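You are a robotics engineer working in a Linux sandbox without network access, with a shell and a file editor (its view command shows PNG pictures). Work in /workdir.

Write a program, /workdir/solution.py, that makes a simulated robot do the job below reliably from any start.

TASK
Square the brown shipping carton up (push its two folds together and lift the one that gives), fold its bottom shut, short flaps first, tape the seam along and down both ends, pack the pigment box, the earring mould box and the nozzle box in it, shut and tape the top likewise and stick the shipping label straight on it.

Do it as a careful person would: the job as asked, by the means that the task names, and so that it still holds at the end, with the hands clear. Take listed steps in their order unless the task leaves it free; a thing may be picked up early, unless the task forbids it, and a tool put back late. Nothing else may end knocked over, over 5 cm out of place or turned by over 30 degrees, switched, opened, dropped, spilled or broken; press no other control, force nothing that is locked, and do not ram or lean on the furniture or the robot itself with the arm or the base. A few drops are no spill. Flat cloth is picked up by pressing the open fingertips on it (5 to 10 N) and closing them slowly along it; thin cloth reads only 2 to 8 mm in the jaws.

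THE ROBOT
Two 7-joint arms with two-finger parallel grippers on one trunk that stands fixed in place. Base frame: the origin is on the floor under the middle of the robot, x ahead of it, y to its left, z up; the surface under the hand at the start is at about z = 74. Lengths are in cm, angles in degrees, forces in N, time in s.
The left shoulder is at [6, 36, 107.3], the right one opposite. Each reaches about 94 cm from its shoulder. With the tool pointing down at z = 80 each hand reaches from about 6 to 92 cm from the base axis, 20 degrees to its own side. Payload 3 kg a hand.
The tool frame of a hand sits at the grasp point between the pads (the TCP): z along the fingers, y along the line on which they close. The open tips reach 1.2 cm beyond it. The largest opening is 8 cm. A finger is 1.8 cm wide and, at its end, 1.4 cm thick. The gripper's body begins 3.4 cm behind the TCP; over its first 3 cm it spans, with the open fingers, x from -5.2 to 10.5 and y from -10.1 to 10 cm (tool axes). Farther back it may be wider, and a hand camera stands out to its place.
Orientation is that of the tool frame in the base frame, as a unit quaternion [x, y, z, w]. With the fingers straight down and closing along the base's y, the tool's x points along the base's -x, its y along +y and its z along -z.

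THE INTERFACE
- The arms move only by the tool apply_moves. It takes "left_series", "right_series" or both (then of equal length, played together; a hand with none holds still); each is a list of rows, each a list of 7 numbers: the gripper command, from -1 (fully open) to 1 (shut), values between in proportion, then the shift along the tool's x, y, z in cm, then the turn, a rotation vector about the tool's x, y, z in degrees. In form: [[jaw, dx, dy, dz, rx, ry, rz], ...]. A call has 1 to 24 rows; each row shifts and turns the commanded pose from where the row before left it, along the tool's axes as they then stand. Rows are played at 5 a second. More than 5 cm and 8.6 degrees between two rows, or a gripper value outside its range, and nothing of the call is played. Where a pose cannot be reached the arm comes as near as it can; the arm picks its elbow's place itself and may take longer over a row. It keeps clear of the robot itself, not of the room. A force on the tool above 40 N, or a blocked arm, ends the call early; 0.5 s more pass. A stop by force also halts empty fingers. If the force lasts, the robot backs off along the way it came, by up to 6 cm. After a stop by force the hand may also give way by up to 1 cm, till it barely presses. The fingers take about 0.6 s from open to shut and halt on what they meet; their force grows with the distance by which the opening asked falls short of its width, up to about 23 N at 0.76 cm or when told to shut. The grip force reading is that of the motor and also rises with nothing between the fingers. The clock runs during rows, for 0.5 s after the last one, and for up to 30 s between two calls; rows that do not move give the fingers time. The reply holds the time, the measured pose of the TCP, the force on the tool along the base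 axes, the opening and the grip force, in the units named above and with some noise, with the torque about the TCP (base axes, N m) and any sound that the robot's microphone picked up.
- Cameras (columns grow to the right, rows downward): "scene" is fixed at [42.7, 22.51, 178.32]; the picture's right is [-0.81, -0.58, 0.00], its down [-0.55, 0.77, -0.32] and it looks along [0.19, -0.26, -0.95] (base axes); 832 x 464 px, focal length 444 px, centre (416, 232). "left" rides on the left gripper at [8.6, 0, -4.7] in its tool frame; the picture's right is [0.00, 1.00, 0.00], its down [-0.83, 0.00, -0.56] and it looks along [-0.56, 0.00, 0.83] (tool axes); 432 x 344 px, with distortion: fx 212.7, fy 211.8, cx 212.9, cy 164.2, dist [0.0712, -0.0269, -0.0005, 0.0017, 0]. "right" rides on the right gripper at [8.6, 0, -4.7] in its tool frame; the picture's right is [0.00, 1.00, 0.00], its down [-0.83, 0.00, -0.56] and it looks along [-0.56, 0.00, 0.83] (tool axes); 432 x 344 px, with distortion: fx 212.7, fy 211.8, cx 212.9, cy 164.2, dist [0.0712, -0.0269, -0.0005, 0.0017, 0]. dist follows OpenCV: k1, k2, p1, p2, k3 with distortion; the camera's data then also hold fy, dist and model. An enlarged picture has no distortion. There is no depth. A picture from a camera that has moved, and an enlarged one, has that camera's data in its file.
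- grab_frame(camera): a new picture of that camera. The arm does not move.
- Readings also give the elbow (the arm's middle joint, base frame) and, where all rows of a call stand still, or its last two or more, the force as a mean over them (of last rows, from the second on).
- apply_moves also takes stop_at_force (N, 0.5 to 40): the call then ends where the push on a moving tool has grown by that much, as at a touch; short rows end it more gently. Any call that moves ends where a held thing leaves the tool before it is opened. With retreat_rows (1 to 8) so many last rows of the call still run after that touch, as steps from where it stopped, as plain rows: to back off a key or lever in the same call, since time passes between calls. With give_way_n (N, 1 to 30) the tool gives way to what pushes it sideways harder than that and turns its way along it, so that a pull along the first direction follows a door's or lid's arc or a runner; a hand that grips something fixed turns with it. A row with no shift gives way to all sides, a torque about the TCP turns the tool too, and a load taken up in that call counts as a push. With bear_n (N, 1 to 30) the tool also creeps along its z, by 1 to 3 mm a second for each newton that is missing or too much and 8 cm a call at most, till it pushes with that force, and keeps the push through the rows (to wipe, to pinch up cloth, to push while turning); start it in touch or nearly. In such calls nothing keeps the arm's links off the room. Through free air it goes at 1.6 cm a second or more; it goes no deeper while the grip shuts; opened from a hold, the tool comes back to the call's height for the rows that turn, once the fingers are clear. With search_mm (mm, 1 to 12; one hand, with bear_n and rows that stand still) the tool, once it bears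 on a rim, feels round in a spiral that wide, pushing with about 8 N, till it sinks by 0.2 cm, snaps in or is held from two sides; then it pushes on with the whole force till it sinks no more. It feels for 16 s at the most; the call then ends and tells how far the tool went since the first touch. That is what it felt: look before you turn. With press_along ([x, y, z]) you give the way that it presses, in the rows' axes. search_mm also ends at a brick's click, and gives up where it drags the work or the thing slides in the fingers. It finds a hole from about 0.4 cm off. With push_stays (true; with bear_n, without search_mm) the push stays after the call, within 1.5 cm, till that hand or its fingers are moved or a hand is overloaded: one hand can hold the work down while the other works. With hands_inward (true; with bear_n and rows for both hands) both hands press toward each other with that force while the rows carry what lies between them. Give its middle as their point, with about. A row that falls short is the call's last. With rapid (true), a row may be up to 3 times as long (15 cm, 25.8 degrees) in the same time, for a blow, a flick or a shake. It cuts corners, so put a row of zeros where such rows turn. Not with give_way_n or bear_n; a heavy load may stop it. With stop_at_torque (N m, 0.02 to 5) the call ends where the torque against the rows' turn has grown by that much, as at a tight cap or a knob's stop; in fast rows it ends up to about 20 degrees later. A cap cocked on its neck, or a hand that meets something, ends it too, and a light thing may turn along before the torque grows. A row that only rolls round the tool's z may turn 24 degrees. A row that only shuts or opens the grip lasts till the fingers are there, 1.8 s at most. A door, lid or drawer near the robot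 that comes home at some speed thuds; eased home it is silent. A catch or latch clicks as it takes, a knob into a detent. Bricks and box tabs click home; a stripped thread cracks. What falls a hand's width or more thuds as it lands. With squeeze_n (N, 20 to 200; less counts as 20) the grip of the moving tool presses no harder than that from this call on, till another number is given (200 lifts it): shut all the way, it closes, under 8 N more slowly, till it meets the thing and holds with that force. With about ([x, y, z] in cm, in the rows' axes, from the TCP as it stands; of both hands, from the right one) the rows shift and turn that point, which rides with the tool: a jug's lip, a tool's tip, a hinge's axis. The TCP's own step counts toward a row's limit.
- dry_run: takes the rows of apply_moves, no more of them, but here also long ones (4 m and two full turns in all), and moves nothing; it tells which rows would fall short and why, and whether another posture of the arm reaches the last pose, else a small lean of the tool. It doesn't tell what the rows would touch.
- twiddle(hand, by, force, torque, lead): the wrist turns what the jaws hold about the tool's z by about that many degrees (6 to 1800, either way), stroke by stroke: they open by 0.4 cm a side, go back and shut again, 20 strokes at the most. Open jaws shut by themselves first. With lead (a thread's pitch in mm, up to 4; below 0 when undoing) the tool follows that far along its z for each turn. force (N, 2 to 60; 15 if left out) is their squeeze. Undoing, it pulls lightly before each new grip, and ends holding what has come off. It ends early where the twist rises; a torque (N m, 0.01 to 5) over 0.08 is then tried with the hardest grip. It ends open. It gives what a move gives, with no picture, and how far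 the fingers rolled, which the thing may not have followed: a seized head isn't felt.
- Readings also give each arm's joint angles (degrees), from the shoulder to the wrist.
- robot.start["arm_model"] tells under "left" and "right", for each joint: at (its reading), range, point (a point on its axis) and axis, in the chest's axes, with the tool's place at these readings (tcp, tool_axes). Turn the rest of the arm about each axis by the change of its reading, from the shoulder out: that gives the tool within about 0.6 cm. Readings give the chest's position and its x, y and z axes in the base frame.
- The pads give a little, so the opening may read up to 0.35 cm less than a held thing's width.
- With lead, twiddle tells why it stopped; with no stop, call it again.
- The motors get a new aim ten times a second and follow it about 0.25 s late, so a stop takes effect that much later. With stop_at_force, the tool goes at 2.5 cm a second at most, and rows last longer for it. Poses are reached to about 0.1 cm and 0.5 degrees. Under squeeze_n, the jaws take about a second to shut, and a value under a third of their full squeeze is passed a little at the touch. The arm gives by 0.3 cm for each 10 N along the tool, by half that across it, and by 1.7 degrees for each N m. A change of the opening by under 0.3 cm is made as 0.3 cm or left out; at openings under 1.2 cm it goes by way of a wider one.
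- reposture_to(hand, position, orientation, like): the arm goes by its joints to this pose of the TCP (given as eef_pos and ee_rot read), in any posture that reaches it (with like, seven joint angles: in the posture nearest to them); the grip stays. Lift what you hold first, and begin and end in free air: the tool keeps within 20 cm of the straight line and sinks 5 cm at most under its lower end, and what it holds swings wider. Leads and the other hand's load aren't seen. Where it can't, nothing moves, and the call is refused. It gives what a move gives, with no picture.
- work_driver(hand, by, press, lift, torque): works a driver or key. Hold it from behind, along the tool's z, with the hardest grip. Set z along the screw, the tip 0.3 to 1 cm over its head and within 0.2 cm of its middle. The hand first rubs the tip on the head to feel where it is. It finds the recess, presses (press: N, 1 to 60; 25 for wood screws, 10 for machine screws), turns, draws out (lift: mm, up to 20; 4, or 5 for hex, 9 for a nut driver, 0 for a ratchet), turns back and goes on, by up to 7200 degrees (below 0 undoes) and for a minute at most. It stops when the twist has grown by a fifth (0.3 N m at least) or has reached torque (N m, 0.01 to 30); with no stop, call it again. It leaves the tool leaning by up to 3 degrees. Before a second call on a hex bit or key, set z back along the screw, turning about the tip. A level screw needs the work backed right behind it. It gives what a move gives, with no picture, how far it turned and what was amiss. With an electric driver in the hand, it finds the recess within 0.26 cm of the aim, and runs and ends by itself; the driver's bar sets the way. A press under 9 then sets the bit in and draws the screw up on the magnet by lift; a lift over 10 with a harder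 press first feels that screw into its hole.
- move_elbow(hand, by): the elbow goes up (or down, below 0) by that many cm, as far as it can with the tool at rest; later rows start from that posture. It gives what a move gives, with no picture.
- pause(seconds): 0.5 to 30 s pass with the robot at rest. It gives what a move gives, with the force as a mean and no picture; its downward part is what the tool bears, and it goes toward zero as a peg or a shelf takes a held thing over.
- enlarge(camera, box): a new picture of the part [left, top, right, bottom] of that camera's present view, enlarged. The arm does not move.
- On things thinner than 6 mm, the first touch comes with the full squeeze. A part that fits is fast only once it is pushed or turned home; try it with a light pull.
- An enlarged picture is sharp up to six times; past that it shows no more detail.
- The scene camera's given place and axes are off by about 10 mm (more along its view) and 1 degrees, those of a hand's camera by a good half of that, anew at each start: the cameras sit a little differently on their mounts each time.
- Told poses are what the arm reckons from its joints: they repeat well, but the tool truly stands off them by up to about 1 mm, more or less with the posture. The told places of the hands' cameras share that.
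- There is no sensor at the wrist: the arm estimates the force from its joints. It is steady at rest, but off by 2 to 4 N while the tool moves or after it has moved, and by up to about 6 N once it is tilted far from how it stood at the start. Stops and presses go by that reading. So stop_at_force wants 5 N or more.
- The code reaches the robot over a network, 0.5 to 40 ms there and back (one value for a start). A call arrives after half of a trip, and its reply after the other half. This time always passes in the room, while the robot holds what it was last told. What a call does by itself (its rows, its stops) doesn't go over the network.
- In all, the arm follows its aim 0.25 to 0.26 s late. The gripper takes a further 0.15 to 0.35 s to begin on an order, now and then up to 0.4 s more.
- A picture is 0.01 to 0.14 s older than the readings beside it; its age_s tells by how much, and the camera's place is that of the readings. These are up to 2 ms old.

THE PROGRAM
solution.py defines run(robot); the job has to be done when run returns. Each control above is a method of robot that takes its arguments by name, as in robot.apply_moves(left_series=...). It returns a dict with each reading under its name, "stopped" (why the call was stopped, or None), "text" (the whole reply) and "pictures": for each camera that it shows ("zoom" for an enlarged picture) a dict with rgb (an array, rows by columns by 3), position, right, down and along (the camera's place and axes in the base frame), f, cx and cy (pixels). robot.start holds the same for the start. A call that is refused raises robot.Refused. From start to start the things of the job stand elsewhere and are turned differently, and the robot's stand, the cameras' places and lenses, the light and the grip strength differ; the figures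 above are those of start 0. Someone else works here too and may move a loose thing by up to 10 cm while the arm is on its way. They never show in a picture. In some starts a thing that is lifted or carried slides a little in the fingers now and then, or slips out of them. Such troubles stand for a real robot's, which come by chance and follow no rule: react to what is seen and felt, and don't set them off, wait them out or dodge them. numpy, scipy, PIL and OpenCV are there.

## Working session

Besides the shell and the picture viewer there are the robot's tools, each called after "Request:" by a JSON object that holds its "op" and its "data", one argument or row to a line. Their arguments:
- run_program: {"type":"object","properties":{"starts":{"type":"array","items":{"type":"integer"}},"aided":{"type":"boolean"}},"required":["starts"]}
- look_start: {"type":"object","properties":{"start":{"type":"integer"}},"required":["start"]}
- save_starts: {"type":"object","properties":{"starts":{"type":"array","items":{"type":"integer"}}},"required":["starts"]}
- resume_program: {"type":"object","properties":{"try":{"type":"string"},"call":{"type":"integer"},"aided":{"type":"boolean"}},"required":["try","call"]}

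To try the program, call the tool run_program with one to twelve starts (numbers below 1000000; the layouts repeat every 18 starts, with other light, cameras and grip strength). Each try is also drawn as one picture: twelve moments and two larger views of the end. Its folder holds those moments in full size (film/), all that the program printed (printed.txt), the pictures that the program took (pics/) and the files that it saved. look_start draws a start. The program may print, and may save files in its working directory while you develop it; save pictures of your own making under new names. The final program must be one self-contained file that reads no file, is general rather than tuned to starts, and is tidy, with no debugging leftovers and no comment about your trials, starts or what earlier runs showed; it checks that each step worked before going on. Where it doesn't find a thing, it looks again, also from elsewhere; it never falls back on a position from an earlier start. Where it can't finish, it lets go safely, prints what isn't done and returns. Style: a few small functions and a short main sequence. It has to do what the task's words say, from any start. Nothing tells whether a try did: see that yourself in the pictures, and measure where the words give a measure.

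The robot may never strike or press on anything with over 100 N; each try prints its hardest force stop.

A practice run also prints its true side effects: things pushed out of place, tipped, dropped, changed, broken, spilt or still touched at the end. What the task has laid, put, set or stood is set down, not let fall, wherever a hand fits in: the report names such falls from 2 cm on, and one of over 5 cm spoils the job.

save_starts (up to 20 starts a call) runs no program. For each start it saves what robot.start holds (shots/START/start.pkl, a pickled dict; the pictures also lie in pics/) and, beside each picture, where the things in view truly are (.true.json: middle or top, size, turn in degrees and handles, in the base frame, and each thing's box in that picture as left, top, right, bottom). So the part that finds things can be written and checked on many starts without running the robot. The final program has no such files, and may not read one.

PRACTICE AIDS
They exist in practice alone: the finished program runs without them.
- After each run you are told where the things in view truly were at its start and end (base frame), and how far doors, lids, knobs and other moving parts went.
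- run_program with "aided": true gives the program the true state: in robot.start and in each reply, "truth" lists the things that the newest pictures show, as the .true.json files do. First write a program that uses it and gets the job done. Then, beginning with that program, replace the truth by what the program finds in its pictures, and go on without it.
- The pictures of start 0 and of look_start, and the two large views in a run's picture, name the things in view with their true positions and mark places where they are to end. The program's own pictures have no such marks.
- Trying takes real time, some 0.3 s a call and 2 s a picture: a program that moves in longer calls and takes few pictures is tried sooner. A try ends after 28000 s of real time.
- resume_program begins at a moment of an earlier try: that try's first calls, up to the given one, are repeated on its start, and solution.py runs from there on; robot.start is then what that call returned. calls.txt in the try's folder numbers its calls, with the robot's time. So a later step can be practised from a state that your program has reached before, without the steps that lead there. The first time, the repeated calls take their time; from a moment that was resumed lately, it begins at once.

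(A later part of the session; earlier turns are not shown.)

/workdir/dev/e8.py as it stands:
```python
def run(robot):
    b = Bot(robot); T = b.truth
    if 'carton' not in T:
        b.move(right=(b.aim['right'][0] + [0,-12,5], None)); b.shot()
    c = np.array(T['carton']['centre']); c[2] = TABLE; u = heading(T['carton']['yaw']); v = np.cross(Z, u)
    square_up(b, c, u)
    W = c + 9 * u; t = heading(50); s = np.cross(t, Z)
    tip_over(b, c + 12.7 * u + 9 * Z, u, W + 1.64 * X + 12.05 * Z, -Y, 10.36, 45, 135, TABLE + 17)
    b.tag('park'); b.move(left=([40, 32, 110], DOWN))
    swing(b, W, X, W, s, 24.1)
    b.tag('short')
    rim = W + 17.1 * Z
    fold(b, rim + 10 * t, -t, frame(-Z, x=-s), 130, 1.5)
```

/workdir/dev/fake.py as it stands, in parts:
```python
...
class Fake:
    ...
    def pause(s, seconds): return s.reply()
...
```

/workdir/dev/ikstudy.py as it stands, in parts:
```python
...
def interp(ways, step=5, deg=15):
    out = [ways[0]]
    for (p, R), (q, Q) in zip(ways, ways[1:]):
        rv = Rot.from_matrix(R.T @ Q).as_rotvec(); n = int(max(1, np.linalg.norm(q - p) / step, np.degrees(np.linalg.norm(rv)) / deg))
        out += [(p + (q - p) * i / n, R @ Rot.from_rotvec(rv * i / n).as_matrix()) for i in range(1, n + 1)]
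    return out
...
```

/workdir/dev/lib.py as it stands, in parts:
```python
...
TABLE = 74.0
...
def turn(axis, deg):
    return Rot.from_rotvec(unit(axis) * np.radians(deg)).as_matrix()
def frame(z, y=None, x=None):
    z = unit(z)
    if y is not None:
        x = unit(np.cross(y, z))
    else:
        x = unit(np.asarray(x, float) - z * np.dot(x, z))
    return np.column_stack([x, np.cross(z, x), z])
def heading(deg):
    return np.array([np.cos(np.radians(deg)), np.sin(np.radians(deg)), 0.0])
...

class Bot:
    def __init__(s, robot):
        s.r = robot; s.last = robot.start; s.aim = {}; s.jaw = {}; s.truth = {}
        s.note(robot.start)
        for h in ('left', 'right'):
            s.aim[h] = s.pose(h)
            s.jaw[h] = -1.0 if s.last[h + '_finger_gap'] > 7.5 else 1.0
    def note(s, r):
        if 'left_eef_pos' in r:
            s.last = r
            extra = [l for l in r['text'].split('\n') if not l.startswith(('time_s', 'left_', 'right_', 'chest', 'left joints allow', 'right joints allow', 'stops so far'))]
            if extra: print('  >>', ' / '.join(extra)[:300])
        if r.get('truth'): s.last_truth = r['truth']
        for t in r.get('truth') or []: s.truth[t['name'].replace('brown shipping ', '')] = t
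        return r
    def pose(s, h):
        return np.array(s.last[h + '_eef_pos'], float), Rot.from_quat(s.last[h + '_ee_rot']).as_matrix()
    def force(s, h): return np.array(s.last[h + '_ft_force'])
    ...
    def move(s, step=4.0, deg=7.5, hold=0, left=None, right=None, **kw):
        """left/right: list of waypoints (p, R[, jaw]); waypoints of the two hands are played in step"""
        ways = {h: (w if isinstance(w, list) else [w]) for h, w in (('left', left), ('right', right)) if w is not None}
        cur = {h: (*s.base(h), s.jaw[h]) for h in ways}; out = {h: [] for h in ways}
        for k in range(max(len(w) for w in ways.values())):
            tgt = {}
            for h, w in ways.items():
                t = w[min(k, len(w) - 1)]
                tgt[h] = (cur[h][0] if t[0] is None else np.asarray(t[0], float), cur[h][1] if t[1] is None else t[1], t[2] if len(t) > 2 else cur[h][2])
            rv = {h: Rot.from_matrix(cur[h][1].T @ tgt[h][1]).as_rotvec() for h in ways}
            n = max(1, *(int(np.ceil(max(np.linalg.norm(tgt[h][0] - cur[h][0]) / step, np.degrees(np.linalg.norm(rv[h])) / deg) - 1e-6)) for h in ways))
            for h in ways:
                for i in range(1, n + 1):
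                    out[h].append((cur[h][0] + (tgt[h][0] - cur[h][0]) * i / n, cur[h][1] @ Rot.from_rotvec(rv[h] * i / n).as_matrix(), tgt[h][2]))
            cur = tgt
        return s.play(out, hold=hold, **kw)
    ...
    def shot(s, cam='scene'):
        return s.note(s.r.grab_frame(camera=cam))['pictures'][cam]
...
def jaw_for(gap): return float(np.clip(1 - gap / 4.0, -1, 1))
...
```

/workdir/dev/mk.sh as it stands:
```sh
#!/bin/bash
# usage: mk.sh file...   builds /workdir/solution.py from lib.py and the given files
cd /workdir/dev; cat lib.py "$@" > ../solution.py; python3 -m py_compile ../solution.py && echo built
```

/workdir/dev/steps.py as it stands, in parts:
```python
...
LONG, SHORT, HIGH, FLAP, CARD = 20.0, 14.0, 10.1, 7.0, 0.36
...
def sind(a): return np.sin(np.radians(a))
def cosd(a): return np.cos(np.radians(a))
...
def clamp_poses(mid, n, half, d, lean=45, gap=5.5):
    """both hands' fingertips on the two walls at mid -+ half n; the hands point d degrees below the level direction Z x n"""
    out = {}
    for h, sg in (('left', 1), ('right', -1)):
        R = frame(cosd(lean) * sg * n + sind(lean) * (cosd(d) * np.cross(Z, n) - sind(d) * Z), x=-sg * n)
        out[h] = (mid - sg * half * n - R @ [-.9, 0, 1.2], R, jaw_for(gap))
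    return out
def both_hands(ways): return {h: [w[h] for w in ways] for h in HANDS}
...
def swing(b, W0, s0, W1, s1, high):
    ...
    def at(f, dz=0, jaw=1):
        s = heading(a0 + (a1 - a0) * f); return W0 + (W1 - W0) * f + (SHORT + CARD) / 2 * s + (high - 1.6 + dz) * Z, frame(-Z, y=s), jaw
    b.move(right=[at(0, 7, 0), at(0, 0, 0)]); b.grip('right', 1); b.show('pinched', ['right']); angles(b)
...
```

Request:
{"op": "resume_program", "data": {
  "try": "022_start0",
  "call": 18,
  "aided": true
}}

```text
start 0: the program ran to its end; ended at 49 s after 12 calls; force stops 0; side effects: po carton right is still touched; po carton left is still touched; picture: runs/023_start0/film.png
truly, at the start (base frame, cm): brown shipping carton middle [59.3, -1.7, 74.2], turned -77.0 degrees; pigment box middle [82.2, -18.5, 75.7], turned 136.0 degrees; brown shipping carton inside top [55.0, -2.7, 81.3], turned -77.0 degrees; earring mould box middle [79.6, -34.5, 75.5], turned -104.0 degrees; nozzle box middle [77.2, 0.9, 75.4], turned -175.0 degrees; shipping label middle [67.2, 40.7, 81.5], turned -118.0 degrees; brown shipping carton back bottom flap middle [54.0, -17.3, 75.1], turned to 0.0 degrees (shut 90.0, open 0.0); brown shipping carton back wall middle [62.4, -15.4, 75.1], turned to 178.0 degrees (shut 90.0, open 0.0); brown shipping carton back top flap middle [70.8, -13.5, 75.1], turned to 0.0 degrees (shut 90.0, open 0.0); red tape gun middle [63.8, 21.2, 76.9], turned 4.0 degrees; brown shipping carton front bottom flap middle [50.9, -3.6, 74.2], turned to 0.0 degrees (shut 90.0, open 0.0); brown shipping carton left bottom flap middle [50.6, -0.6, 74.8], turned to 0.0 degrees (shut 90.0, open 0.0); brown shipping carton left wall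 middle [58.7, 1.2, 74.8], turned to 2.0 degrees (shut 90.0, open 0.0); brown shipping carton left top flap middle [66.7, 3.0, 74.8], turned to 0.0 degrees (shut 90.0, open 0.0); brown shipping carton front top flap middle [67.8, 0.2, 74.2], turned to 0.0 degrees (shut 90.0, open 0.0); label feeder middle [70.3, 39.0, 77.7], turned -118.0 degrees
truly, at the end (base frame, cm): brown shipping carton middle [61.6, -13.7, 76.3], turned -72.0 degrees; pigment box middle [82.2, -18.5, 75.7], turned 136.0 degrees; earring mould box middle [79.6, -34.5, 75.5], turned -104.0 degrees; nozzle box middle [77.2, 0.9, 75.4], turned -175.0 degrees; shipping label middle [67.2, 40.7, 81.5], turned -118.0 degrees; brown shipping carton left wall middle [58.7, -4.7, 81.3], turned to 72.6 degrees (shut 90.0, open 0.0); brown shipping carton right wall middle [64.9, -23.7, 85.5], turned to 72.6 degrees (shut 90.0, open 0.0); brown shipping carton left top flap middle [66.6, -2.2, 81.3], turned to 0.0 degrees (shut 90.0, open 0.0); brown shipping carton right bottom flap middle [57.0, -26.2, 85.5], turned to -0.0 degrees (shut 90.0, open 0.0); brown shipping carton right top flap middle [72.7, -21.2, 85.5], turned to -0.0 degrees (shut 90.0, open 0.0); brown shipping carton left bottom flap middle [50.9, -7.3, 81.3], turned to 0.0 degrees (shut 90.0, open 0.0); brown shipping carton back wall middle [62.0, -14.8, 90.6], turned to 107.4 degrees (shut 90.0, open 0.0); brown shipping carton front top flap middle [69.8, -11.0, 76.3], turned to 0.1 degrees (shut 90.0, open 0.0); brown shipping carton back bottom flap middle [53.8, -17.4, 90.6], turned to 0.0 degrees (shut 90.0, open 0.0); brown shipping carton front bottom flap middle [53.4, -16.3, 76.3], turned to 0.1 degrees (shut 90.0, open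 0.0); brown shipping carton back top flap middle [70.2, -12.1, 90.6], turned to 0.0 degrees (shut 90.0, open 0.0)
truly, parts that move: brown shipping carton back bottom flap turns from 90 (shut) to 0 (open) degrees: 0 at the start, 0 to 0 on the way, 0 at the end; brown shipping carton back wall turns from 90 (shut) to 0 (open) degrees: 178 at the start, 45 to 178 on the way, 107.4 at the end; brown shipping carton back top flap turns from 90 (shut) to 0 (open) degrees: 0 at the start, 0 to 0 on the way, 0 at the end; brown shipping carton front bottom flap turns from 90 (shut) to 0 (open) degrees: 0 at the start, 0 to 0.1 on the way, 0.1 at the end; brown shipping carton left bottom flap turns from 90 (shut) to 0 (open) degrees: 0 at the start, 0 to 0 on the way, 0 at the end; brown shipping carton left wall turns from 90 (shut) to 0 (open) degrees: 2 at the start, 2 to 135 on the way, 72.6 at the end; brown shipping carton left top flap turns from 90 (shut) to 0 (open) degrees: 0 at the start, 0 to 0 on the way, 0 at the end; brown shipping carton front top flap turns from 90 (shut) to 0 (open) degrees: 0 at the start, 0 to 0.1 on the way, 0.1 at the end
 BBF=0 BTF=0 BW=100 FBF=0 FTF=0 LBF=0 LTF=0 LW=80 | c ([61.9, -13.1, 74.2], -77.0, 0) | in ([57.6, -14.1, 81.3], -77.0)
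above FL 0.5 -0.2 FR -1.6 2.1  BBF=0 BTF=0 BW=100 FBF=0 FTF=0 LBF=0 LTF=0 LW=80 | c ([61.9, -13.1, 74.2], -77.0, 0) | in ([57.6, -14.1, 81.3], -77.0)
beside FL 0.3 -0.5 FR -1.7 4.0  BBF=0 BTF=0 BW=100 FBF=0 FTF=0 LBF=0 LTF=0 LW=80 | c ([61.9, -13.1, 74.2], -77.0, 0) | in ([57.6, -14.1, 81.3], -77.0)
2 FL -2.1 -1.9 FR 1.1 3.8  BBF=0 BTF=0 BW=100 FBF=0 FTF=0 LBF=0 LTF=0 LW=80 | c ([61.9, -13.1, 74.2], -77.0, 0) | in ([57.6, -14.1, 81.3], -77.0)
1 FL -1.1 -2.1 FR -0.5 3.5  BBF=0 BTF=0 BW=100 FBF=0 FTF=0 LBF=0 LTF=0 LW=80 | c ([61.9, -13.1, 74.2], -77.0, 0) | in ([57.6, -14.1, 81.3], -77.0)
0.5 FL -1.9 -2.5 FR 0.1 3.1  BBF=0 BTF=0 BW=99 FBF=0 FTF=0 LBF=0 LTF=0 LW=81 | c ([61.8, -12.7, 74.2], -77.0, 0) | in ([57.5, -13.8, 81.3], -77.0)
0.2 FL -1.7 -0.2 FR 2.4 5.5  BBF=0 BTF=0 BW=98 FBF=0 FTF=0 LBF=0 LTF=0 LW=82 | c ([61.8, -12.9, 74.2], -76.0, 0) | in ([57.5, -13.9, 81.3], -76.0)
0 FL 0.2 -0.1 FR 1.1 3.6  BBF=0 BTF=0 BW=96 FBF=0 FTF=0 LBF=0 LTF=0 LW=84 | c ([61.5, -13.4, 74.2], -72.0, 0) | in ([57.3, -14.8, 81.3], -72.0)
-0.2 FL -3.0 0.3 FR 3.9 3.1  BBF=0 BTF=0 BW=96 FBF=0 FTF=0 LBF=0 LTF=0 LW=84 | c ([61.5, -13.6, 74.4], -73.0, 1) | in ([57.2, -14.8, 81.5], -73.0)
-0.45 FL -1.0 -1.8 FR 2.6 2.9  BBF=0 BTF=0 BW=107 FBF=0 FTF=0 LBF=0 LTF=0 LW=73 | c ([61.6, -13.7, 76.3], -72.0, 12) | in ([56.9, -13.6, 83.3], -72.0)
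```

```bash
cd /workdir; ls runs/023_start0/film runs/023_start0/pics; python3 - <<'EOF'
import cv2
im=cv2.imread('/workdir/runs/023_start0/film.png'); print(im.shape); cv2.imwrite('/workdir/pics/m.png', cv2.resize(im[600:],None,fx=1.5,fy=1.5,interpolation=cv2.INTER_CUBIC))
EOF
```

```text
runs/023_start0/film:
00_0s.png
01_6s.png
02_13s.png
03_18s.png
04_24s.png
05_30s.png
06_32s.png
07_40s.png
08_40s.png
09_45s.png
10_49s.png
11_49s.png

runs/023_start0/pics:
025_scene.json
025_scene.png
029_scene.json
029_scene.png
038_scene.json
038_scene.png
(1000, 1280, 3)
```

View /workdir/pics/m.png

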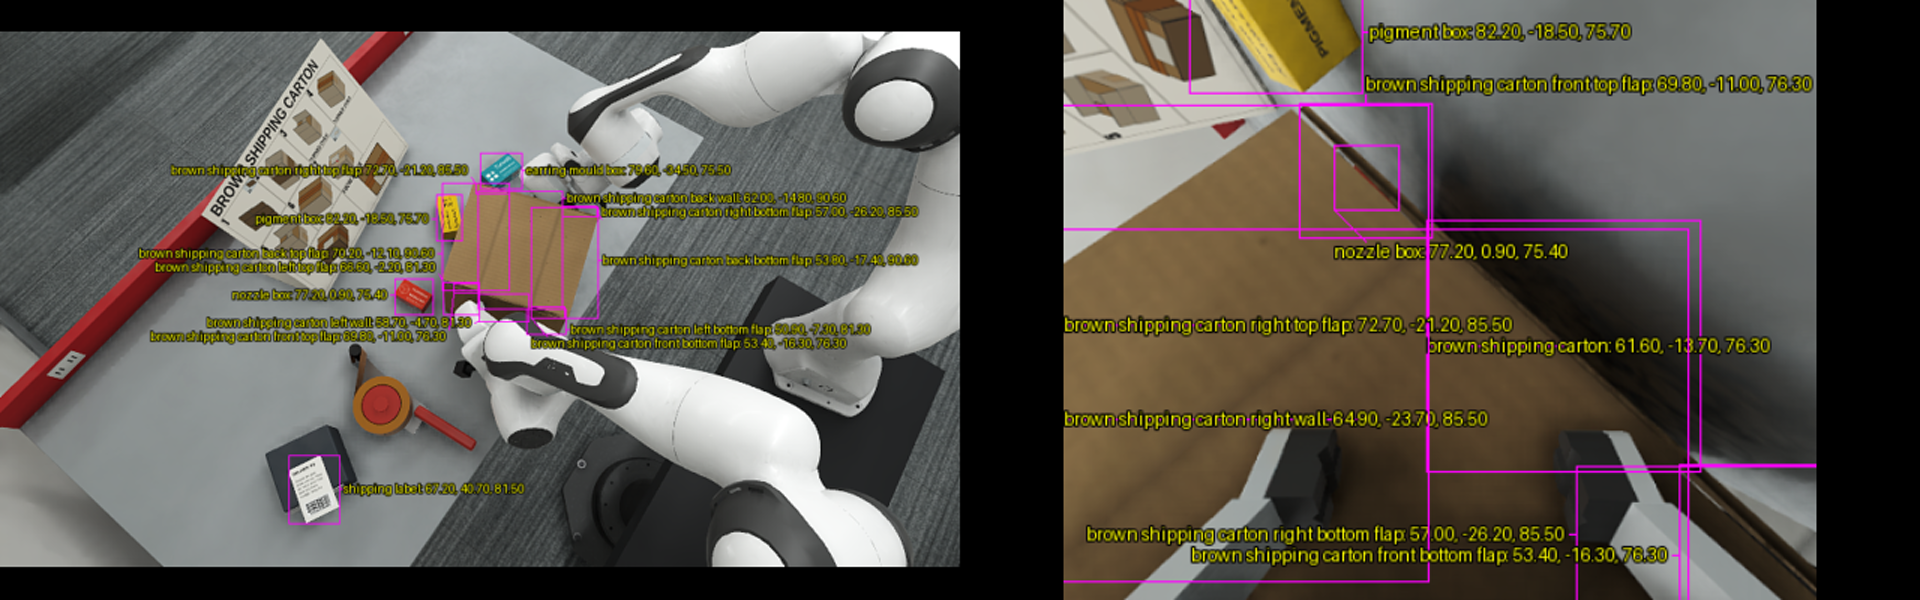

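```bash
cd /workdir/dev; cat > e10.py <<'EOF'
def run(robot):
    b = Bot(robot); T = b.truth
    c = np.array([59.3, -1.7, 74]); u = heading(-77); v = np.cross(Z, u)
    def F(h): f = b.force(h); return np.array([f@u, f@v, f[2]])
    def press(h, p, R, jaw, N):
        b.move(**{h: [(p + 8 * Z, R, jaw), (p + 1.2 * Z, R)]}, hold=3); f0 = F(h)
        z = .4
        while z > -1.5:
            b.move(**{h: (p + z * Z, R)}, step=.3, hold=2); f = F(h) - f0
            if f[2] > N: break
            z -= .15
        print(h, 'touch', round(z, 2), f); return p + z * Z, f0
    def drag(p, R, d, f0):
        for k in (.4, .8, 1.2, 1.8, 2.4):
            b.move(right=(p + k * d, R), step=.3, hold=2); print('   ', k, F('right') - f0, b.pose('right')[0] - b.aim['right'][0], T['carton']['centre'])
        b.note(robot.pause(seconds=3)); print('    wait', F('right') - f0)
        b.move(right=(p + 6 * Z, R))
    R = frame(-Z, x=-v); press('left', c - 6 * u + (1.2 + .9) * Z, frame(-Z, x=-u), -1, 20); b.shot()
    for name, R, off in [('flat', frame(-Z, x=u), [0, 0, 1.2]), ('side edge 45', turn(v, 45) @ frame(-Z, x=u), [.9, 0, 1.2])]:
        print(name); p, f0 = press('right', c + 19 * u + 1.25 * Z - R @ off, R, jaw_for(3), 9); drag(p, R, -u, f0)
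    b.move(left=(b.aim['left'][0] + 10 * Z, None)); R = frame(-Z, x=u)
    print('table'); p, f0 = press('right', c + 12 * u + (1.2 + 1.2) * Z, R, -1, 12); drag(p, R, u, f0)
EOF
./mk.sh steps.py e10.py
```

```text
built
```

Request:
{"op": "run_program", "data": {
  "starts": [0],
  "aided": true
}}

```text
start 0: the program ran to its end; ended at 83 s after 57 calls; force stops 0; side effects: none; picture: runs/024_start0/film.png
truly, at the start (base frame, cm): brown shipping carton middle [59.3, -1.7, 74.2], turned -77.0 degrees; pigment box middle [82.2, -18.5, 75.7], turned 136.0 degrees; brown shipping carton inside top [55.0, -2.7, 81.3], turned -77.0 degrees; earring mould box middle [79.6, -34.5, 75.5], turned -104.0 degrees; nozzle box middle [77.2, 0.9, 75.4], turned -175.0 degrees; shipping label middle [67.2, 40.7, 81.5], turned -118.0 degrees; brown shipping carton back bottom flap middle [54.0, -17.3, 75.1], turned to 0.0 degrees (shut 90.0, open 0.0); brown shipping carton back wall middle [62.4, -15.4, 75.1], turned to 178.0 degrees (shut 90.0, open 0.0); brown shipping carton back top flap middle [70.8, -13.5, 75.1], turned to 0.0 degrees (shut 90.0, open 0.0); red tape gun middle [63.8, 21.2, 76.9], turned 4.0 degrees; brown shipping carton front bottom flap middle [50.9, -3.6, 74.2], turned to 0.0 degrees (shut 90.0, open 0.0); brown shipping carton left bottom flap middle [50.6, -0.6, 74.8], turned to 0.0 degrees (shut 90.0, open 0.0); brown shipping carton left wall middle [58.7, 1.2, 74.8], turned to 2.0 degrees (shut 90.0, open 0.0); brown shipping carton left top flap middle [66.7, 3.0, 74.8], turned to 0.0 degrees (shut 90.0, open 0.0); brown shipping carton front top flap middle [67.8, 0.2, 74.2], turned to 0.0 degrees (shut 90.0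, open 0.0); label feeder middle [70.3, 39.0, 77.7], turned -118.0 degrees
truly, at the end (base frame, cm): brown shipping carton middle [60.1, -3.6, 74.2], turned -77.0 degrees; pigment box middle [82.2, -18.5, 75.7], turned 136.0 degrees; brown shipping carton inside top [55.7, -4.6, 81.4], turned -77.0 degrees; earring mould box middle [79.6, -34.5, 75.5], turned -104.0 degrees; nozzle box middle [77.2, 0.9, 75.4], turned -175.0 degrees; shipping label middle [67.2, 40.7, 81.5], turned -118.0 degrees; brown shipping carton back wall middle [63.1, -17.3, 75.1], turned to 178.0 degrees (shut 90.0, open 0.0); brown shipping carton left wall middle [59.4, -0.7, 74.8], turned to 2.0 degrees (shut 90.0, open 0.0); brown shipping carton back bottom flap middle [54.7, -19.2, 75.1], turned to 0.0 degrees (shut 90.0, open 0.0); brown shipping carton back top flap middle [71.6, -15.4, 75.1], turned to 0.0 degrees (shut 90.0, open 0.0); brown shipping carton left bottom flap middle [51.4, -2.5, 74.8], turned to 0.0 degrees (shut 90.0, open 0.0); brown shipping carton left top flap middle [67.5, 1.1, 74.8], turned to 0.0 degrees (shut 90.0, open 0.0); brown shipping carton front bottom flap middle [51.7, -5.5, 74.2], turned to -0.0 degrees (shut 90.0, open 0.0); brown shipping carton front top flap middle [68.5, -1.8, 74.2], turned to -0.0 degrees (shut 90.0, open 0.0); red tape gun middle [63.8, 21.2, 76.9], turned 4.0 degrees; label feeder middle [70.3, 39.0, 77.7], turned -118.0 degrees
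truly, parts that move: brown shipping carton back bottom flap turns from 90 (shut) to 0 (open) degrees: 0 at the start, 0 to 0 on the way, 0 at the end; brown shipping carton back wall turns from 90 (shut) to 0 (open) degrees: 178 at the start, 178 to 178 on the way, 178 at the end; brown shipping carton back top flap turns from 90 (shut) to 0 (open) degrees: 0 at the start, 0 to 0 on the way, 0 at the end; brown shipping carton front bottom flap turns from 90 (shut) to 0 (open) degrees: 0 at the start, 0 to 0 on the way, -0 at the end; brown shipping carton left bottom flap turns from 90 (shut) to 0 (open) degrees: 0 at the start, 0 to 0 on the way, 0 at the end; brown shipping carton left wall turns from 90 (shut) to 0 (open) degrees: 2 at the start, 2 to 2 on the way, 2 at the end; brown shipping carton left top flap turns from 90 (shut) to 0 (open) degrees: 0 at the start, 0 to 0 on the way, 0 at the end; brown shipping carton front top flap turns from 90 (shut) to 0 (open) degrees: 0 at the start, 0 to 0 on the way, -0 at the end
left touch -1.1 [-5.82 -6.97 22.8 ]
flat
right touch -0.5 [ 0.07 -2.79  9.8 ]
    0.4 [ 6.36 -1.36  9.5 ] [ 0.13 -0.29  0.54] [59.5, -1.8, 74.2]
    0.8 [ 6.24 -0.11 10.  ] [ 0.18 -0.27  0.53] [59.5, -1.8, 74.2]
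    1.2 [5.79 0.2  7.2 ] [ 0.18 -0.27  0.54] [59.5, -1.8, 74.2]
    1.8 [ 6.44 -0.56  9.  ] [ 0.2  -0.26  0.54] [59.5, -1.8, 74.2]
    2.4 [ 7.65 -1.56  7.6 ] [ 0.22 -0.28  0.53] [59.5, -1.8, 74.2]
    wait [ 7.14 -1.54  7.4 ]
side edge 45
right touch -0.05 [-3.99 -2.16  9.3 ]
    0.4 [ 2.99 -1.72  7.1 ] [ 0.1  -0.27  0.32] [59.5, -1.8, 74.2]
    0.8 [ 4.42 -0.41  6.4 ] [ 0.14 -0.26  0.32] [59.5, -1.8, 74.2]
    1.2 [ 5.45 -0.85  5.1 ] [ 0.11 -0.22  0.36] [59.5, -1.8, 74.2]
    1.8 [ 6.98 -2.23  6.2 ] [ 0.1  -0.19  0.32] [59.5, -1.8, 74.2]
    2.4 [ 6.17 -1.73  7.2 ] [ 0.12 -0.2   0.31] [59.5, -1.8, 74.2]
    wait [ 6.19 -1.63  7.2 ]
table
right touch -0.65 [ 2.47 -3.96 14.1 ]
    0.4 [-5.48 -2.84 15.1 ] [-0.01  0.32  0.67] [59.5, -1.8, 74.5]
    0.8 [-7.3  -1.39 14.1 ] [0.1  0.35 0.68] [59.7, -2.1, 74.5]
    1.2 [-7.39 -1.78 14.  ] [0.08 0.37 0.68] [59.8, -2.5, 74.5]
    1.8 [-7.73 -1.91 14.7 ] [0.09 0.42 0.66] [59.9, -3.0, 74.5]
    2.4 [-7.49 -1.76 13.4 ] [0.08 0.39 0.67] [60.1, -3.6, 74.5]
    wait [-7.05 -1.66 13.4 ]
```

```bash
cd /workdir/dev
cat > e10.py <<'EOF'
def run(robot):
    b = Bot(robot); T = b.truth; b.jaw = dict(left=jaw_for(5.5), right=jaw_for(3))
    c = np.array([59.3, -1.7, 74]); u = heading(-77); v = np.cross(Z, u)
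    def log(tag): print(tag, 'FL %.1f %.1f FR %.1f %.1f' % (b.force('left')@u, b.force('left')[2], b.force('right')@u, b.force('right')[2]), 'LW', T['carton left wall']['now'], T['carton']['centre'], T['carton']['yaw'], T['carton']['tilt'])
    def right(f, dz): R = frame(-Z, x=-v); return c + (21.75 + 14 * cosd(f)) * u + (CARD + dz + 14 * sind(f)) * Z - R @ [0, -1.5, 1.2], R
    b.shot(); log('start')
    for wait in (2, 6, 20):
        b.move(right=right(135, 0), hold=2); log('pressed'); b.note(robot.pause(seconds=wait))
        b.move(right=[right(f, np.interp(f, [80, 115, 130], [1, .4, .3])) for f in np.linspace(135, 80, 9)], step=1.5, hold=1); log('rest after %d' % wait)
        b.note(robot.pause(seconds=10)); log('  10 s later')
        if wait < 20: b.move(right=[right(f, np.interp(f, [90, 100, 130], [0.2, 0, .25])) for f in np.linspace(85, 135, 11)], step=1.2)
    b.move(right=right(85, 6))
    m0 = np.array(T['carton']['centre']) * [1, 1, 0] + .5 * u + (TABLE + 9) * Z; half = 10.36
    b.move(**both_hands([clamp_poses(m0 + 14 * Z, u, half + 5, 70), clamp_poses(m0, u, half + 2, 45)])); log('beside'); b.shot()
    for k in (.5, .2, 0, -.1, -.2, -.3, -.4, -.5):
        b.move(**both_hands([clamp_poses(m0, u, half + k, 45)]), step=.6, hold=2); log(k)
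    b.shot(); b.shot('left'); b.shot('right')
EOF
./mk.sh steps.py e10.py
```

```text
built
```

Request:
{"op": "resume_program", "data": {
  "try": "022_start0",
  "call": 15,
  "aided": true
}}

```text
start 0: the program ran to its end; ended at 131 s after 29 calls; force stops 0; side effects: po carton right is still touched; po carton left is still touched; picture: runs/025_start0/film.png
truly, at the start (base frame, cm): brown shipping carton middle [59.3, -1.7, 74.2], turned -77.0 degrees; pigment box middle [82.2, -18.5, 75.7], turned 136.0 degrees; brown shipping carton inside top [55.0, -2.7, 81.3], turned -77.0 degrees; earring mould box middle [79.6, -34.5, 75.5], turned -104.0 degrees; nozzle box middle [77.2, 0.9, 75.4], turned -175.0 degrees; shipping label middle [67.2, 40.7, 81.5], turned -118.0 degrees; brown shipping carton back bottom flap middle [54.0, -17.3, 75.1], turned to 0.0 degrees (shut 90.0, open 0.0); brown shipping carton back wall middle [62.4, -15.4, 75.1], turned to 178.0 degrees (shut 90.0, open 0.0); brown shipping carton back top flap middle [70.8, -13.5, 75.1], turned to 0.0 degrees (shut 90.0, open 0.0); red tape gun middle [63.8, 21.2, 76.9], turned 4.0 degrees; brown shipping carton front bottom flap middle [50.9, -3.6, 74.2], turned to 0.0 degrees (shut 90.0, open 0.0); brown shipping carton left bottom flap middle [50.6, -0.6, 74.8], turned to 0.0 degrees (shut 90.0, open 0.0); brown shipping carton left wall middle [58.7, 1.2, 74.8], turned to 2.0 degrees (shut 90.0, open 0.0); brown shipping carton left top flap middle [66.7, 3.0, 74.8], turned to 0.0 degrees (shut 90.0, open 0.0); brown shipping carton front top flap middle [67.8, 0.2, 74.2], turned to 0.0 degrees (shut 90.0, open 0.0); label feeder middle [70.3,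 39.0, 77.7], turned -118.0 degrees
truly, at the end (base frame, cm): brown shipping carton middle [61.8, -12.2, 74.2], turned -76.0 degrees; pigment box middle [82.2, -18.5, 75.7], turned 136.0 degrees; earring mould box middle [79.6, -34.5, 75.5], turned -104.0 degrees; nozzle box middle [77.2, 0.9, 75.4], turned -175.0 degrees; shipping label middle [67.2, 40.7, 81.5], turned -118.0 degrees; brown shipping carton right wall middle [64.3, -22.2, 81.4], turned to 88.6 degrees (shut 90.0, open 0.0); brown shipping carton left wall middle [59.3, -2.5, 81.4], turned to 88.6 degrees (shut 90.0, open 0.0); brown shipping carton right bottom flap middle [56.3, -24.2, 81.3], turned to 0.0 degrees (shut 90.0, open 0.0); brown shipping carton left top flap middle [67.3, -0.4, 81.4], turned to 0.0 degrees (shut 90.0, open 0.0); brown shipping carton left bottom flap middle [51.3, -4.5, 81.4], turned to 0.0 degrees (shut 90.0, open 0.0); brown shipping carton right top flap middle [72.3, -20.1, 81.3], turned to 0.0 degrees (shut 90.0, open 0.0); brown shipping carton back wall middle [61.8, -12.5, 88.5], turned to 91.4 degrees (shut 90.0, open 0.0); brown shipping carton back bottom flap middle [53.5, -14.6, 88.5], turned to 0.0 degrees (shut 90.0, open 0.0); brown shipping carton back top flap middle [70.2, -10.3, 88.5], turned to 0.0 degrees (shut 90.0, open 0.0); brown shipping carton front bottom flap middle [53.4, -14.3, 74.2], turned to 0.1 degrees (shut 90.0, open 0.0); brown shipping carton front top flap middle [70.1, -10.0, 74.2], turned to 0.1 degrees (shut 90.0, open 0.0)
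truly, parts that move: brown shipping carton back bottom flap turns from 90 (shut) to 0 (open) degrees: 0 at the start, 0 to 0 on the way, 0 at the end; brown shipping carton back wall turns from 90 (shut) to 0 (open) degrees: 178 at the start, 45 to 178 on the way, 91.4 at the end; brown shipping carton back top flap turns from 90 (shut) to 0 (open) degrees: 0 at the start, 0 to 0 on the way, 0 at the end; brown shipping carton front bottom flap turns from 90 (shut) to 0 (open) degrees: 0 at the start, 0 to 0.1 on the way, 0.1 at the end; brown shipping carton left bottom flap turns from 90 (shut) to 0 (open) degrees: 0 at the start, 0 to 0 on the way, 0 at the end; brown shipping carton left wall turns from 90 (shut) to 0 (open) degrees: 2 at the start, 2 to 135 on the way, 88.6 at the end; brown shipping carton left top flap turns from 90 (shut) to 0 (open) degrees: 0 at the start, 0 to 0 on the way, 0 at the end; brown shipping carton front top flap turns from 90 (shut) to 0 (open) degrees: 0 at the start, 0 to 0.1 on the way, 0.1 at the end
start FL -0.5 -0.2 FR 2.3 3.7 LW 135.0 [62.0, -13.2, 74.2] -77.0 0
pressed FL -0.5 -0.4 FR 3.6 11.4 LW 135.0 [62.0, -13.2, 74.2] -77.0 0
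rest after 2 FL 0.2 -0.3 FR -1.4 -1.2 LW 88.8 [62.0, -13.4, 74.2] -77.0 0
  10 s later FL 0.1 -0.3 FR -1.3 -1.2 LW 88.8 [62.0, -13.4, 74.2] -77.0 0
pressed FL 0.3 -0.5 FR 3.7 10.7 LW 135.0 [61.8, -12.4, 74.2] -77.0 0
rest after 6 FL 0.4 -0.4 FR -1.7 -1.2 LW 92.2 [61.8, -12.6, 74.2] -77.0 0
  10 s later FL 0.3 -0.4 FR -1.8 -1.1 LW 92.2 [61.8, -12.6, 74.2] -77.0 0
pressed FL 0.4 -0.9 FR 3.1 11.1 LW 135.0 [61.6, -11.7, 74.2] -78.0 0
rest after 20 FL 0.3 -0.8 FR -1.2 -1.7 LW 92.4 [61.6, -11.9, 74.2] -77.0 0
  10 s later FL 0.2 -0.8 FR -1.0 -1.7 LW 92.4 [61.6, -11.9, 74.2] -77.0 0
beside FL -0.3 -0.7 FR -2.4 4.3 LW 92.4 [61.6, -11.9, 74.2] -77.0 0
0.5 FL 0.2 -2.2 FR 0.8 3.0 LW 89.6 [61.6, -11.9, 74.2] -77.0 0
0.2 FL -1.0 -0.6 FR 0.6 5.2 LW 87.5 [61.6, -12.0, 74.2] -77.0 0
0 FL -3.0 -0.6 FR 2.1 3.8 LW 88.4 [61.8, -12.1, 74.2] -75.0 0
-0.1 FL -5.3 -0.7 FR 4.0 3.8 LW 88.4 [61.8, -12.1, 74.2] -75.0 0
-0.2 FL -5.7 -0.7 FR 5.0 3.5 LW 88.5 [61.7, -12.1, 74.2] -75.0 0
-0.3 FL -7.2 -1.7 FR 6.4 3.3 LW 88.5 [61.8, -12.1, 74.2] -75.0 0
-0.4 FL -8.8 -1.4 FR 8.4 2.7 LW 88.6 [61.7, -12.1, 74.2] -76.0 0
-0.5 FL -10.6 -1.7 FR 9.3 3.3 LW 88.6 [61.8, -12.2, 74.2] -76.0 0
```

```bash
cd /workdir/dev
python3 - <<'EOF'
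s=open('lib.py').read()
a=s.index("            rv = {h: Rot"); e=s.index("            cur = tgt")
s=s[:a]+'''            ends = {h: (attitude(h, cur[h][1]), attitude(h, tgt[h][1])) for h in ways}
            n = max(1, *(int(np.ceil(max(np.linalg.norm(tgt[h][0] - cur[h][0]) / step, sweep(*ends[h]) / deg) - 1e-6)) for h in ways))
            for h, (a0, a1) in ends.items():
                for i in range(1, n + 1):
                    out[h].append((cur[h][0] + (tgt[h][0] - cur[h][0]) * i / n, orient(a0 + (a1 - a0) * i / n), tgt[h][2]))
'''+s[e:]
s=s.replace("class Bot:",'''TWIST_FROM = dict(left=-95, right=72)
def attitude(h, R):
    """an orientation as the tool's lean from straight down (rotation vector) and its twist, within what the wrist allows"""
    axis = np.cross(-Z, R[:, 2]); lean = axis / max(np.linalg.norm(axis), 1e-9) * np.degrees(np.arccos(np.clip(-R[2, 2], -1, 1)))
    x = Rot.from_rotvec(-lean, degrees=True).apply(R[:, 0])
    return np.array([*lean[:2], (np.degrees(np.arctan2(x[1], x[0])) - TWIST_FROM[h]) % 360 + TWIST_FROM[h]])
def orient(a): return Rot.from_rotvec([a[0], a[1], 0], degrees=True).as_matrix() @ frame(-Z, x=heading(a[2]))
def sweep(a0, a1):
    Rs = Rot.from_matrix([orient(a) for a in np.linspace(a0, a1, 9)]); return 8 * np.degrees((Rs[:-1].inv() * Rs[1:]).magnitude().max())
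class Bot:''')
open('lib.py','w').write(s)
s=open('steps.py').read()
s=s.replace("""    b.shot()
    b.move(right=[right(f, .25, shift, np.interp(f, [90, 115, 130]""","""    b.move(right=right(over, .25, shift, 0)); b.note(b.r.pause(seconds=5))
    b.move(right=[right(f, .25, shift, np.interp(f, [90, 115, 130]""")
s=s.replace("frame(-Z, y=s), jaw","frame(-Z, y=-s), jaw")
open('steps.py','w').write(s)
s=open('e8.py').read()
s=s.replace("12.7 * u","12.1 * u")
open('e8.py','w').write(s)
EOF
./mk.sh steps.py e8.py; python3 fake.py 0
```

```text
built
square         err - | margin 36 | cl 5@0 | tr 21@0 | fl 8@0 [ 11.  18.  18. 124.   8.  30. -56.] [ 14.  16.  -0. 115.   0.  49.   1.]
clamp          err 0:12.5 | margin 0:l6=-32 | cl 14@0 | tr 22@0 | fl 7@0 [  4.  53.  34. 125.   0. -32. -86.] [ -38.   40.   41.  121.   78.   34. -201.]
flip           err 0:10.6 | margin 0:l6=-32 | cl 20@0 | tr 23@0 | fl 9@0 [-28.  16.  51. 111.   8.  51. -74.] [ -30.    6.   30.  116.   19.   60. -101.]
park           err - | margin 25 | cl 39@0 | tr 12@0 | fl 26@0 [-39. -50.  37. 149.  28.  76. -19.] 
swing          err - | margin 60 | cl 34@0 | tr 29@0 | fl 26@0  [ -3.  20.  25. 100.  -9.  62. -25.]
short          err - | margin 47 | cl 25@0 | tr 20@0 | fl 24@0  [ 47.  26. -24.  89.  11.  67.  61.]
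rows 289
```

Request:
{"op": "run_program", "data": {
  "starts": [0],
  "aided": true
}}

```text
start 0: the program ran to its end; ended at 86 s after 42 calls; force stops 1, the hardest at 40 N; side effects: none; picture: runs/026_start0/film.png
truly, at the start (base frame, cm): brown shipping carton middle [59.3, -1.7, 74.2], turned -77.0 degrees; pigment box middle [82.2, -18.5, 75.7], turned 136.0 degrees; brown shipping carton inside top [55.0, -2.7, 81.3], turned -77.0 degrees; earring mould box middle [79.6, -34.5, 75.5], turned -104.0 degrees; nozzle box middle [77.2, 0.9, 75.4], turned -175.0 degrees; shipping label middle [67.2, 40.7, 81.5], turned -118.0 degrees; brown shipping carton back bottom flap middle [54.0, -17.3, 75.1], turned to 0.0 degrees (shut 90.0, open 0.0); brown shipping carton back wall middle [62.4, -15.4, 75.1], turned to 178.0 degrees (shut 90.0, open 0.0); brown shipping carton back top flap middle [70.8, -13.5, 75.1], turned to 0.0 degrees (shut 90.0, open 0.0); red tape gun middle [63.8, 21.2, 76.9], turned 4.0 degrees; brown shipping carton front bottom flap middle [50.9, -3.6, 74.2], turned to 0.0 degrees (shut 90.0, open 0.0); brown shipping carton left bottom flap middle [50.6, -0.6, 74.8], turned to 0.0 degrees (shut 90.0, open 0.0); brown shipping carton left wall middle [58.7, 1.2, 74.8], turned to 2.0 degrees (shut 90.0, open 0.0); brown shipping carton left top flap middle [66.7, 3.0, 74.8], turned to 0.0 degrees (shut 90.0, open 0.0); brown shipping carton front top flap middle [67.8, 0.2, 74.2], turned to 0.0 degrees (shut 90.0, open 0.0); label feeder middle [70.3, 39.0, 77.7], turned -118.0 degrees
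truly, at the end (base frame, cm): brown shipping carton middle [54.8, -8.2, 74.2], turned -97.0 degrees; pigment box middle [82.2, -18.5, 75.7], turned 136.0 degrees; brown shipping carton inside top [50.4, -7.6, 81.3], turned -97.0 degrees; earring mould box middle [79.6, -34.5, 75.5], turned -104.0 degrees; nozzle box middle [77.2, 0.9, 75.4], turned -175.0 degrees; shipping label middle [67.2, 40.7, 81.5], turned -118.0 degrees; brown shipping carton back top flap middle [63.2, -10.7, 88.5], turned to 0.3 degrees (shut 90.0, open 0.0); brown shipping carton back wall middle [54.6, -9.6, 88.5], turned to 95.8 degrees (shut 90.0, open 0.0); brown shipping carton left top flap middle [64.2, 0.1, 81.3], turned to 1.3 degrees (shut 90.0, open 0.0); brown shipping carton back bottom flap middle [46.1, -8.5, 88.5], turned to 0.2 degrees (shut 90.0, open 0.0); brown shipping carton left wall middle [56.0, 1.2, 81.4], turned to 84.2 degrees (shut 90.0, open 0.0); brown shipping carton left bottom flap middle [47.8, 2.2, 81.4], turned to 0.0 degrees (shut 90.0, open 0.0); brown shipping carton front top flap middle [63.4, -9.3, 74.2], turned to 1.1 degrees (shut 90.0, open 0.0); brown shipping carton right bottom flap middle [45.3, -18.0, 81.3], turned to -0.0 degrees (shut 90.0, open 0.0); brown shipping carton front bottom flap middle [46.3, -7.1, 74.2], turned to 1.2 degrees (shut 90.0, open 0.0); red tape gun middle [63.8, 21.2, 76.9], turned 4.0 degrees
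truly, parts that move: brown shipping carton back bottom flap turns from 90 (shut) to 0 (open) degrees: 0 at the start, 0 to 0.2 on the way, 0.2 at the end; brown shipping carton back wall turns from 90 (shut) to 0 (open) degrees: 178 at the start, 45 to 178 on the way, 95.8 at the end; brown shipping carton back top flap turns from 90 (shut) to 0 (open) degrees: 0 at the start, 0 to 0.3 on the way, 0.3 at the end; brown shipping carton front bottom flap turns from 90 (shut) to 0 (open) degrees: 0 at the start, 0 to 1.2 on the way, 1.2 at the end; brown shipping carton left bottom flap turns from 90 (shut) to 0 (open) degrees: 0 at the start, 0 to 0 on the way, 0 at the end; brown shipping carton left wall turns from 90 (shut) to 0 (open) degrees: 2 at the start, 2 to 135 on the way, 84.2 at the end; brown shipping carton left top flap turns from 90 (shut) to 0 (open) degrees: 0 at the start, 0 to 1.3 on the way, 1.3 at the end; brown shipping carton front top flap turns from 90 (shut) to 0 (open) degrees: 0 at the start, 0 to 6.5 on the way, 1.1 at the end
=0 BW=91 FBF=0 FTF=0 LBF=0 LTF=0 LW=89 RBF=-0 RTF=-0 | c ([62.2, -13.3, 74.2], -76.0, 0) | in ([57.9, -14.4, 81.3], -76.0)
flipped t 52.0 | l p [63.09  1.16 91.67] err [-0.02  0.23  0.52] 0.5deg F [-5.5  7.1  9.8] gap 5.24 | r p [ 63.38 -22.06  91.82] err [ 0.27 -0.2   0.67] 1.2deg F [ 2.  -5.1 14.8] gap 5.33
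 BBF=0 BTF=0 BW=90 FBF=0 FTF=6 LBF=0 LTF=0 LW=90 RBF=-0 RTF=-0 | c ([56.7, -10.9, 77.1], -87.0, 18) | in ([54.6, -11.0, 85.2], -87.0)
  >> stopped in row 3 (right hand): the force on the tool passed its limit at 40 N (the readings are from after the stop); the commanded pose is now the measured one
down t 53.1 | l p [63.58  1.16 91.11] err [0. 0. 0.] 0.0deg F [ 2.1  0.7 -2.7] gap 5.51 | r p [ 63.74 -22.12  91.24] err [0. 0. 0.] 0.0deg F [2.2 0.7 1.3] gap 4.91
 BBF=0 BTF=0 BW=95 FTF=1 LBF=0 LTF=1 LW=85 RBF=-0 RTF=1 | c ([55.2, -8.7, 74.2], -95.0, 0) | in ([50.7, -8.3, 81.3], -95.0)
 BBF=0 BTF=0 BW=96 FBF=1 FTF=1 LBF=0 LTF=1 LW=84 RBF=-0 | c ([54.8, -8.2, 74.2], -97.0, 0) | in ([50.4, -7.6, 81.3], -97.0)
pinched t 65.7 | r p [ 68.27 -10.6   96.71] err [-0.23 -0.13  0.21] 0.5deg F [-1.4  0.3 -1.9] gap 0.0
 BBF=0 BTF=0 BW=96 FBF=1 FTF=1 LBF=0 LTF=1 LW=84 RBF=-0 | c ([54.8, -8.2, 74.2], -97.0, 0) | in ([50.4, -7.6, 81.3], -97.0)
 BBF=0 BTF=0 BW=96 FBF=1 FTF=1 LBF=0 LTF=1 LW=84 RBF=-0 | c ([54.8, -8.2, 74.2], -97.0, 0) | in ([50.4, -7.6, 81.3], -97.0)
 BBF=0 BTF=0 BW=96 FBF=1 FTF=1 LBF=0 LTF=1 LW=84 RBF=-0 | c ([54.8, -8.2, 74.2], -97.0, 0) | in ([50.4, -7.6, 81.3], -97.0)
edge t 76.8 | r p [68.76 -1.6  99.38] err [-0.16 -0.18  0.28] 0.3deg F [-0.2 -0.2  0.6] gap 1.49
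 BBF=0 BTF=0 BW=96 FBF=1 FTF=1 LBF=0 LTF=1 LW=84 RBF=-0 | c ([54.8, -8.2, 74.2], -97.0, 0) | in ([50.4, -7.6, 81.3], -97.0)
30 t 78.3 | r p [66.52 -4.15 98.64] err [-0.24 -0.16  0.22] 0.3deg F [ 0.   1.1 -1.8] gap 1.49
 BBF=0 BTF=0 BW=96 FBF=1 FTF=1 LBF=0 LTF=1 LW=84 RBF=-0 | c ([54.8, -8.2, 74.2], -97.0, 0) | in ([50.4, -7.6, 81.3], -97.0)
90 t 80.4 | r p [64.27 -6.94 92.86] err [-0.17 -0.19  0.2 ] 0.3deg F [ 0.3 -0.1 -0.8] gap 1.49
 BBF=0 BTF=0 BW=96 FBF=1 FTF=1 LBF=0 LTF=1 LW=84 RBF=-0 | c ([54.8, -8.2, 74.2], -97.0, 0) | in ([50.4, -7.6, 81.3], -97.0)
130 t 82.8 | r p [64.58 -6.54 90.84] err [-0.16 -0.15  0.19] 0.3deg F [-0.1  0.4  2.2] gap 1.49
 BBF=0 BTF=0 BW=96 FBF=1 FTF=1 LBF=0 LTF=1 LW=84 RBF=-0 | c ([54.8, -8.2, 74.2], -97.0, 0) | in ([50.4, -7.6, 81.3], -97.0)
 BBF=0 BTF=0 BW=96 FBF=1 FTF=1 LBF=0 LTF=1 LW=84 RBF=-0 | c ([54.8, -8.2, 74.2], -97.0, 0) | in ([50.4, -7.6, 81.3], -97.0)
```

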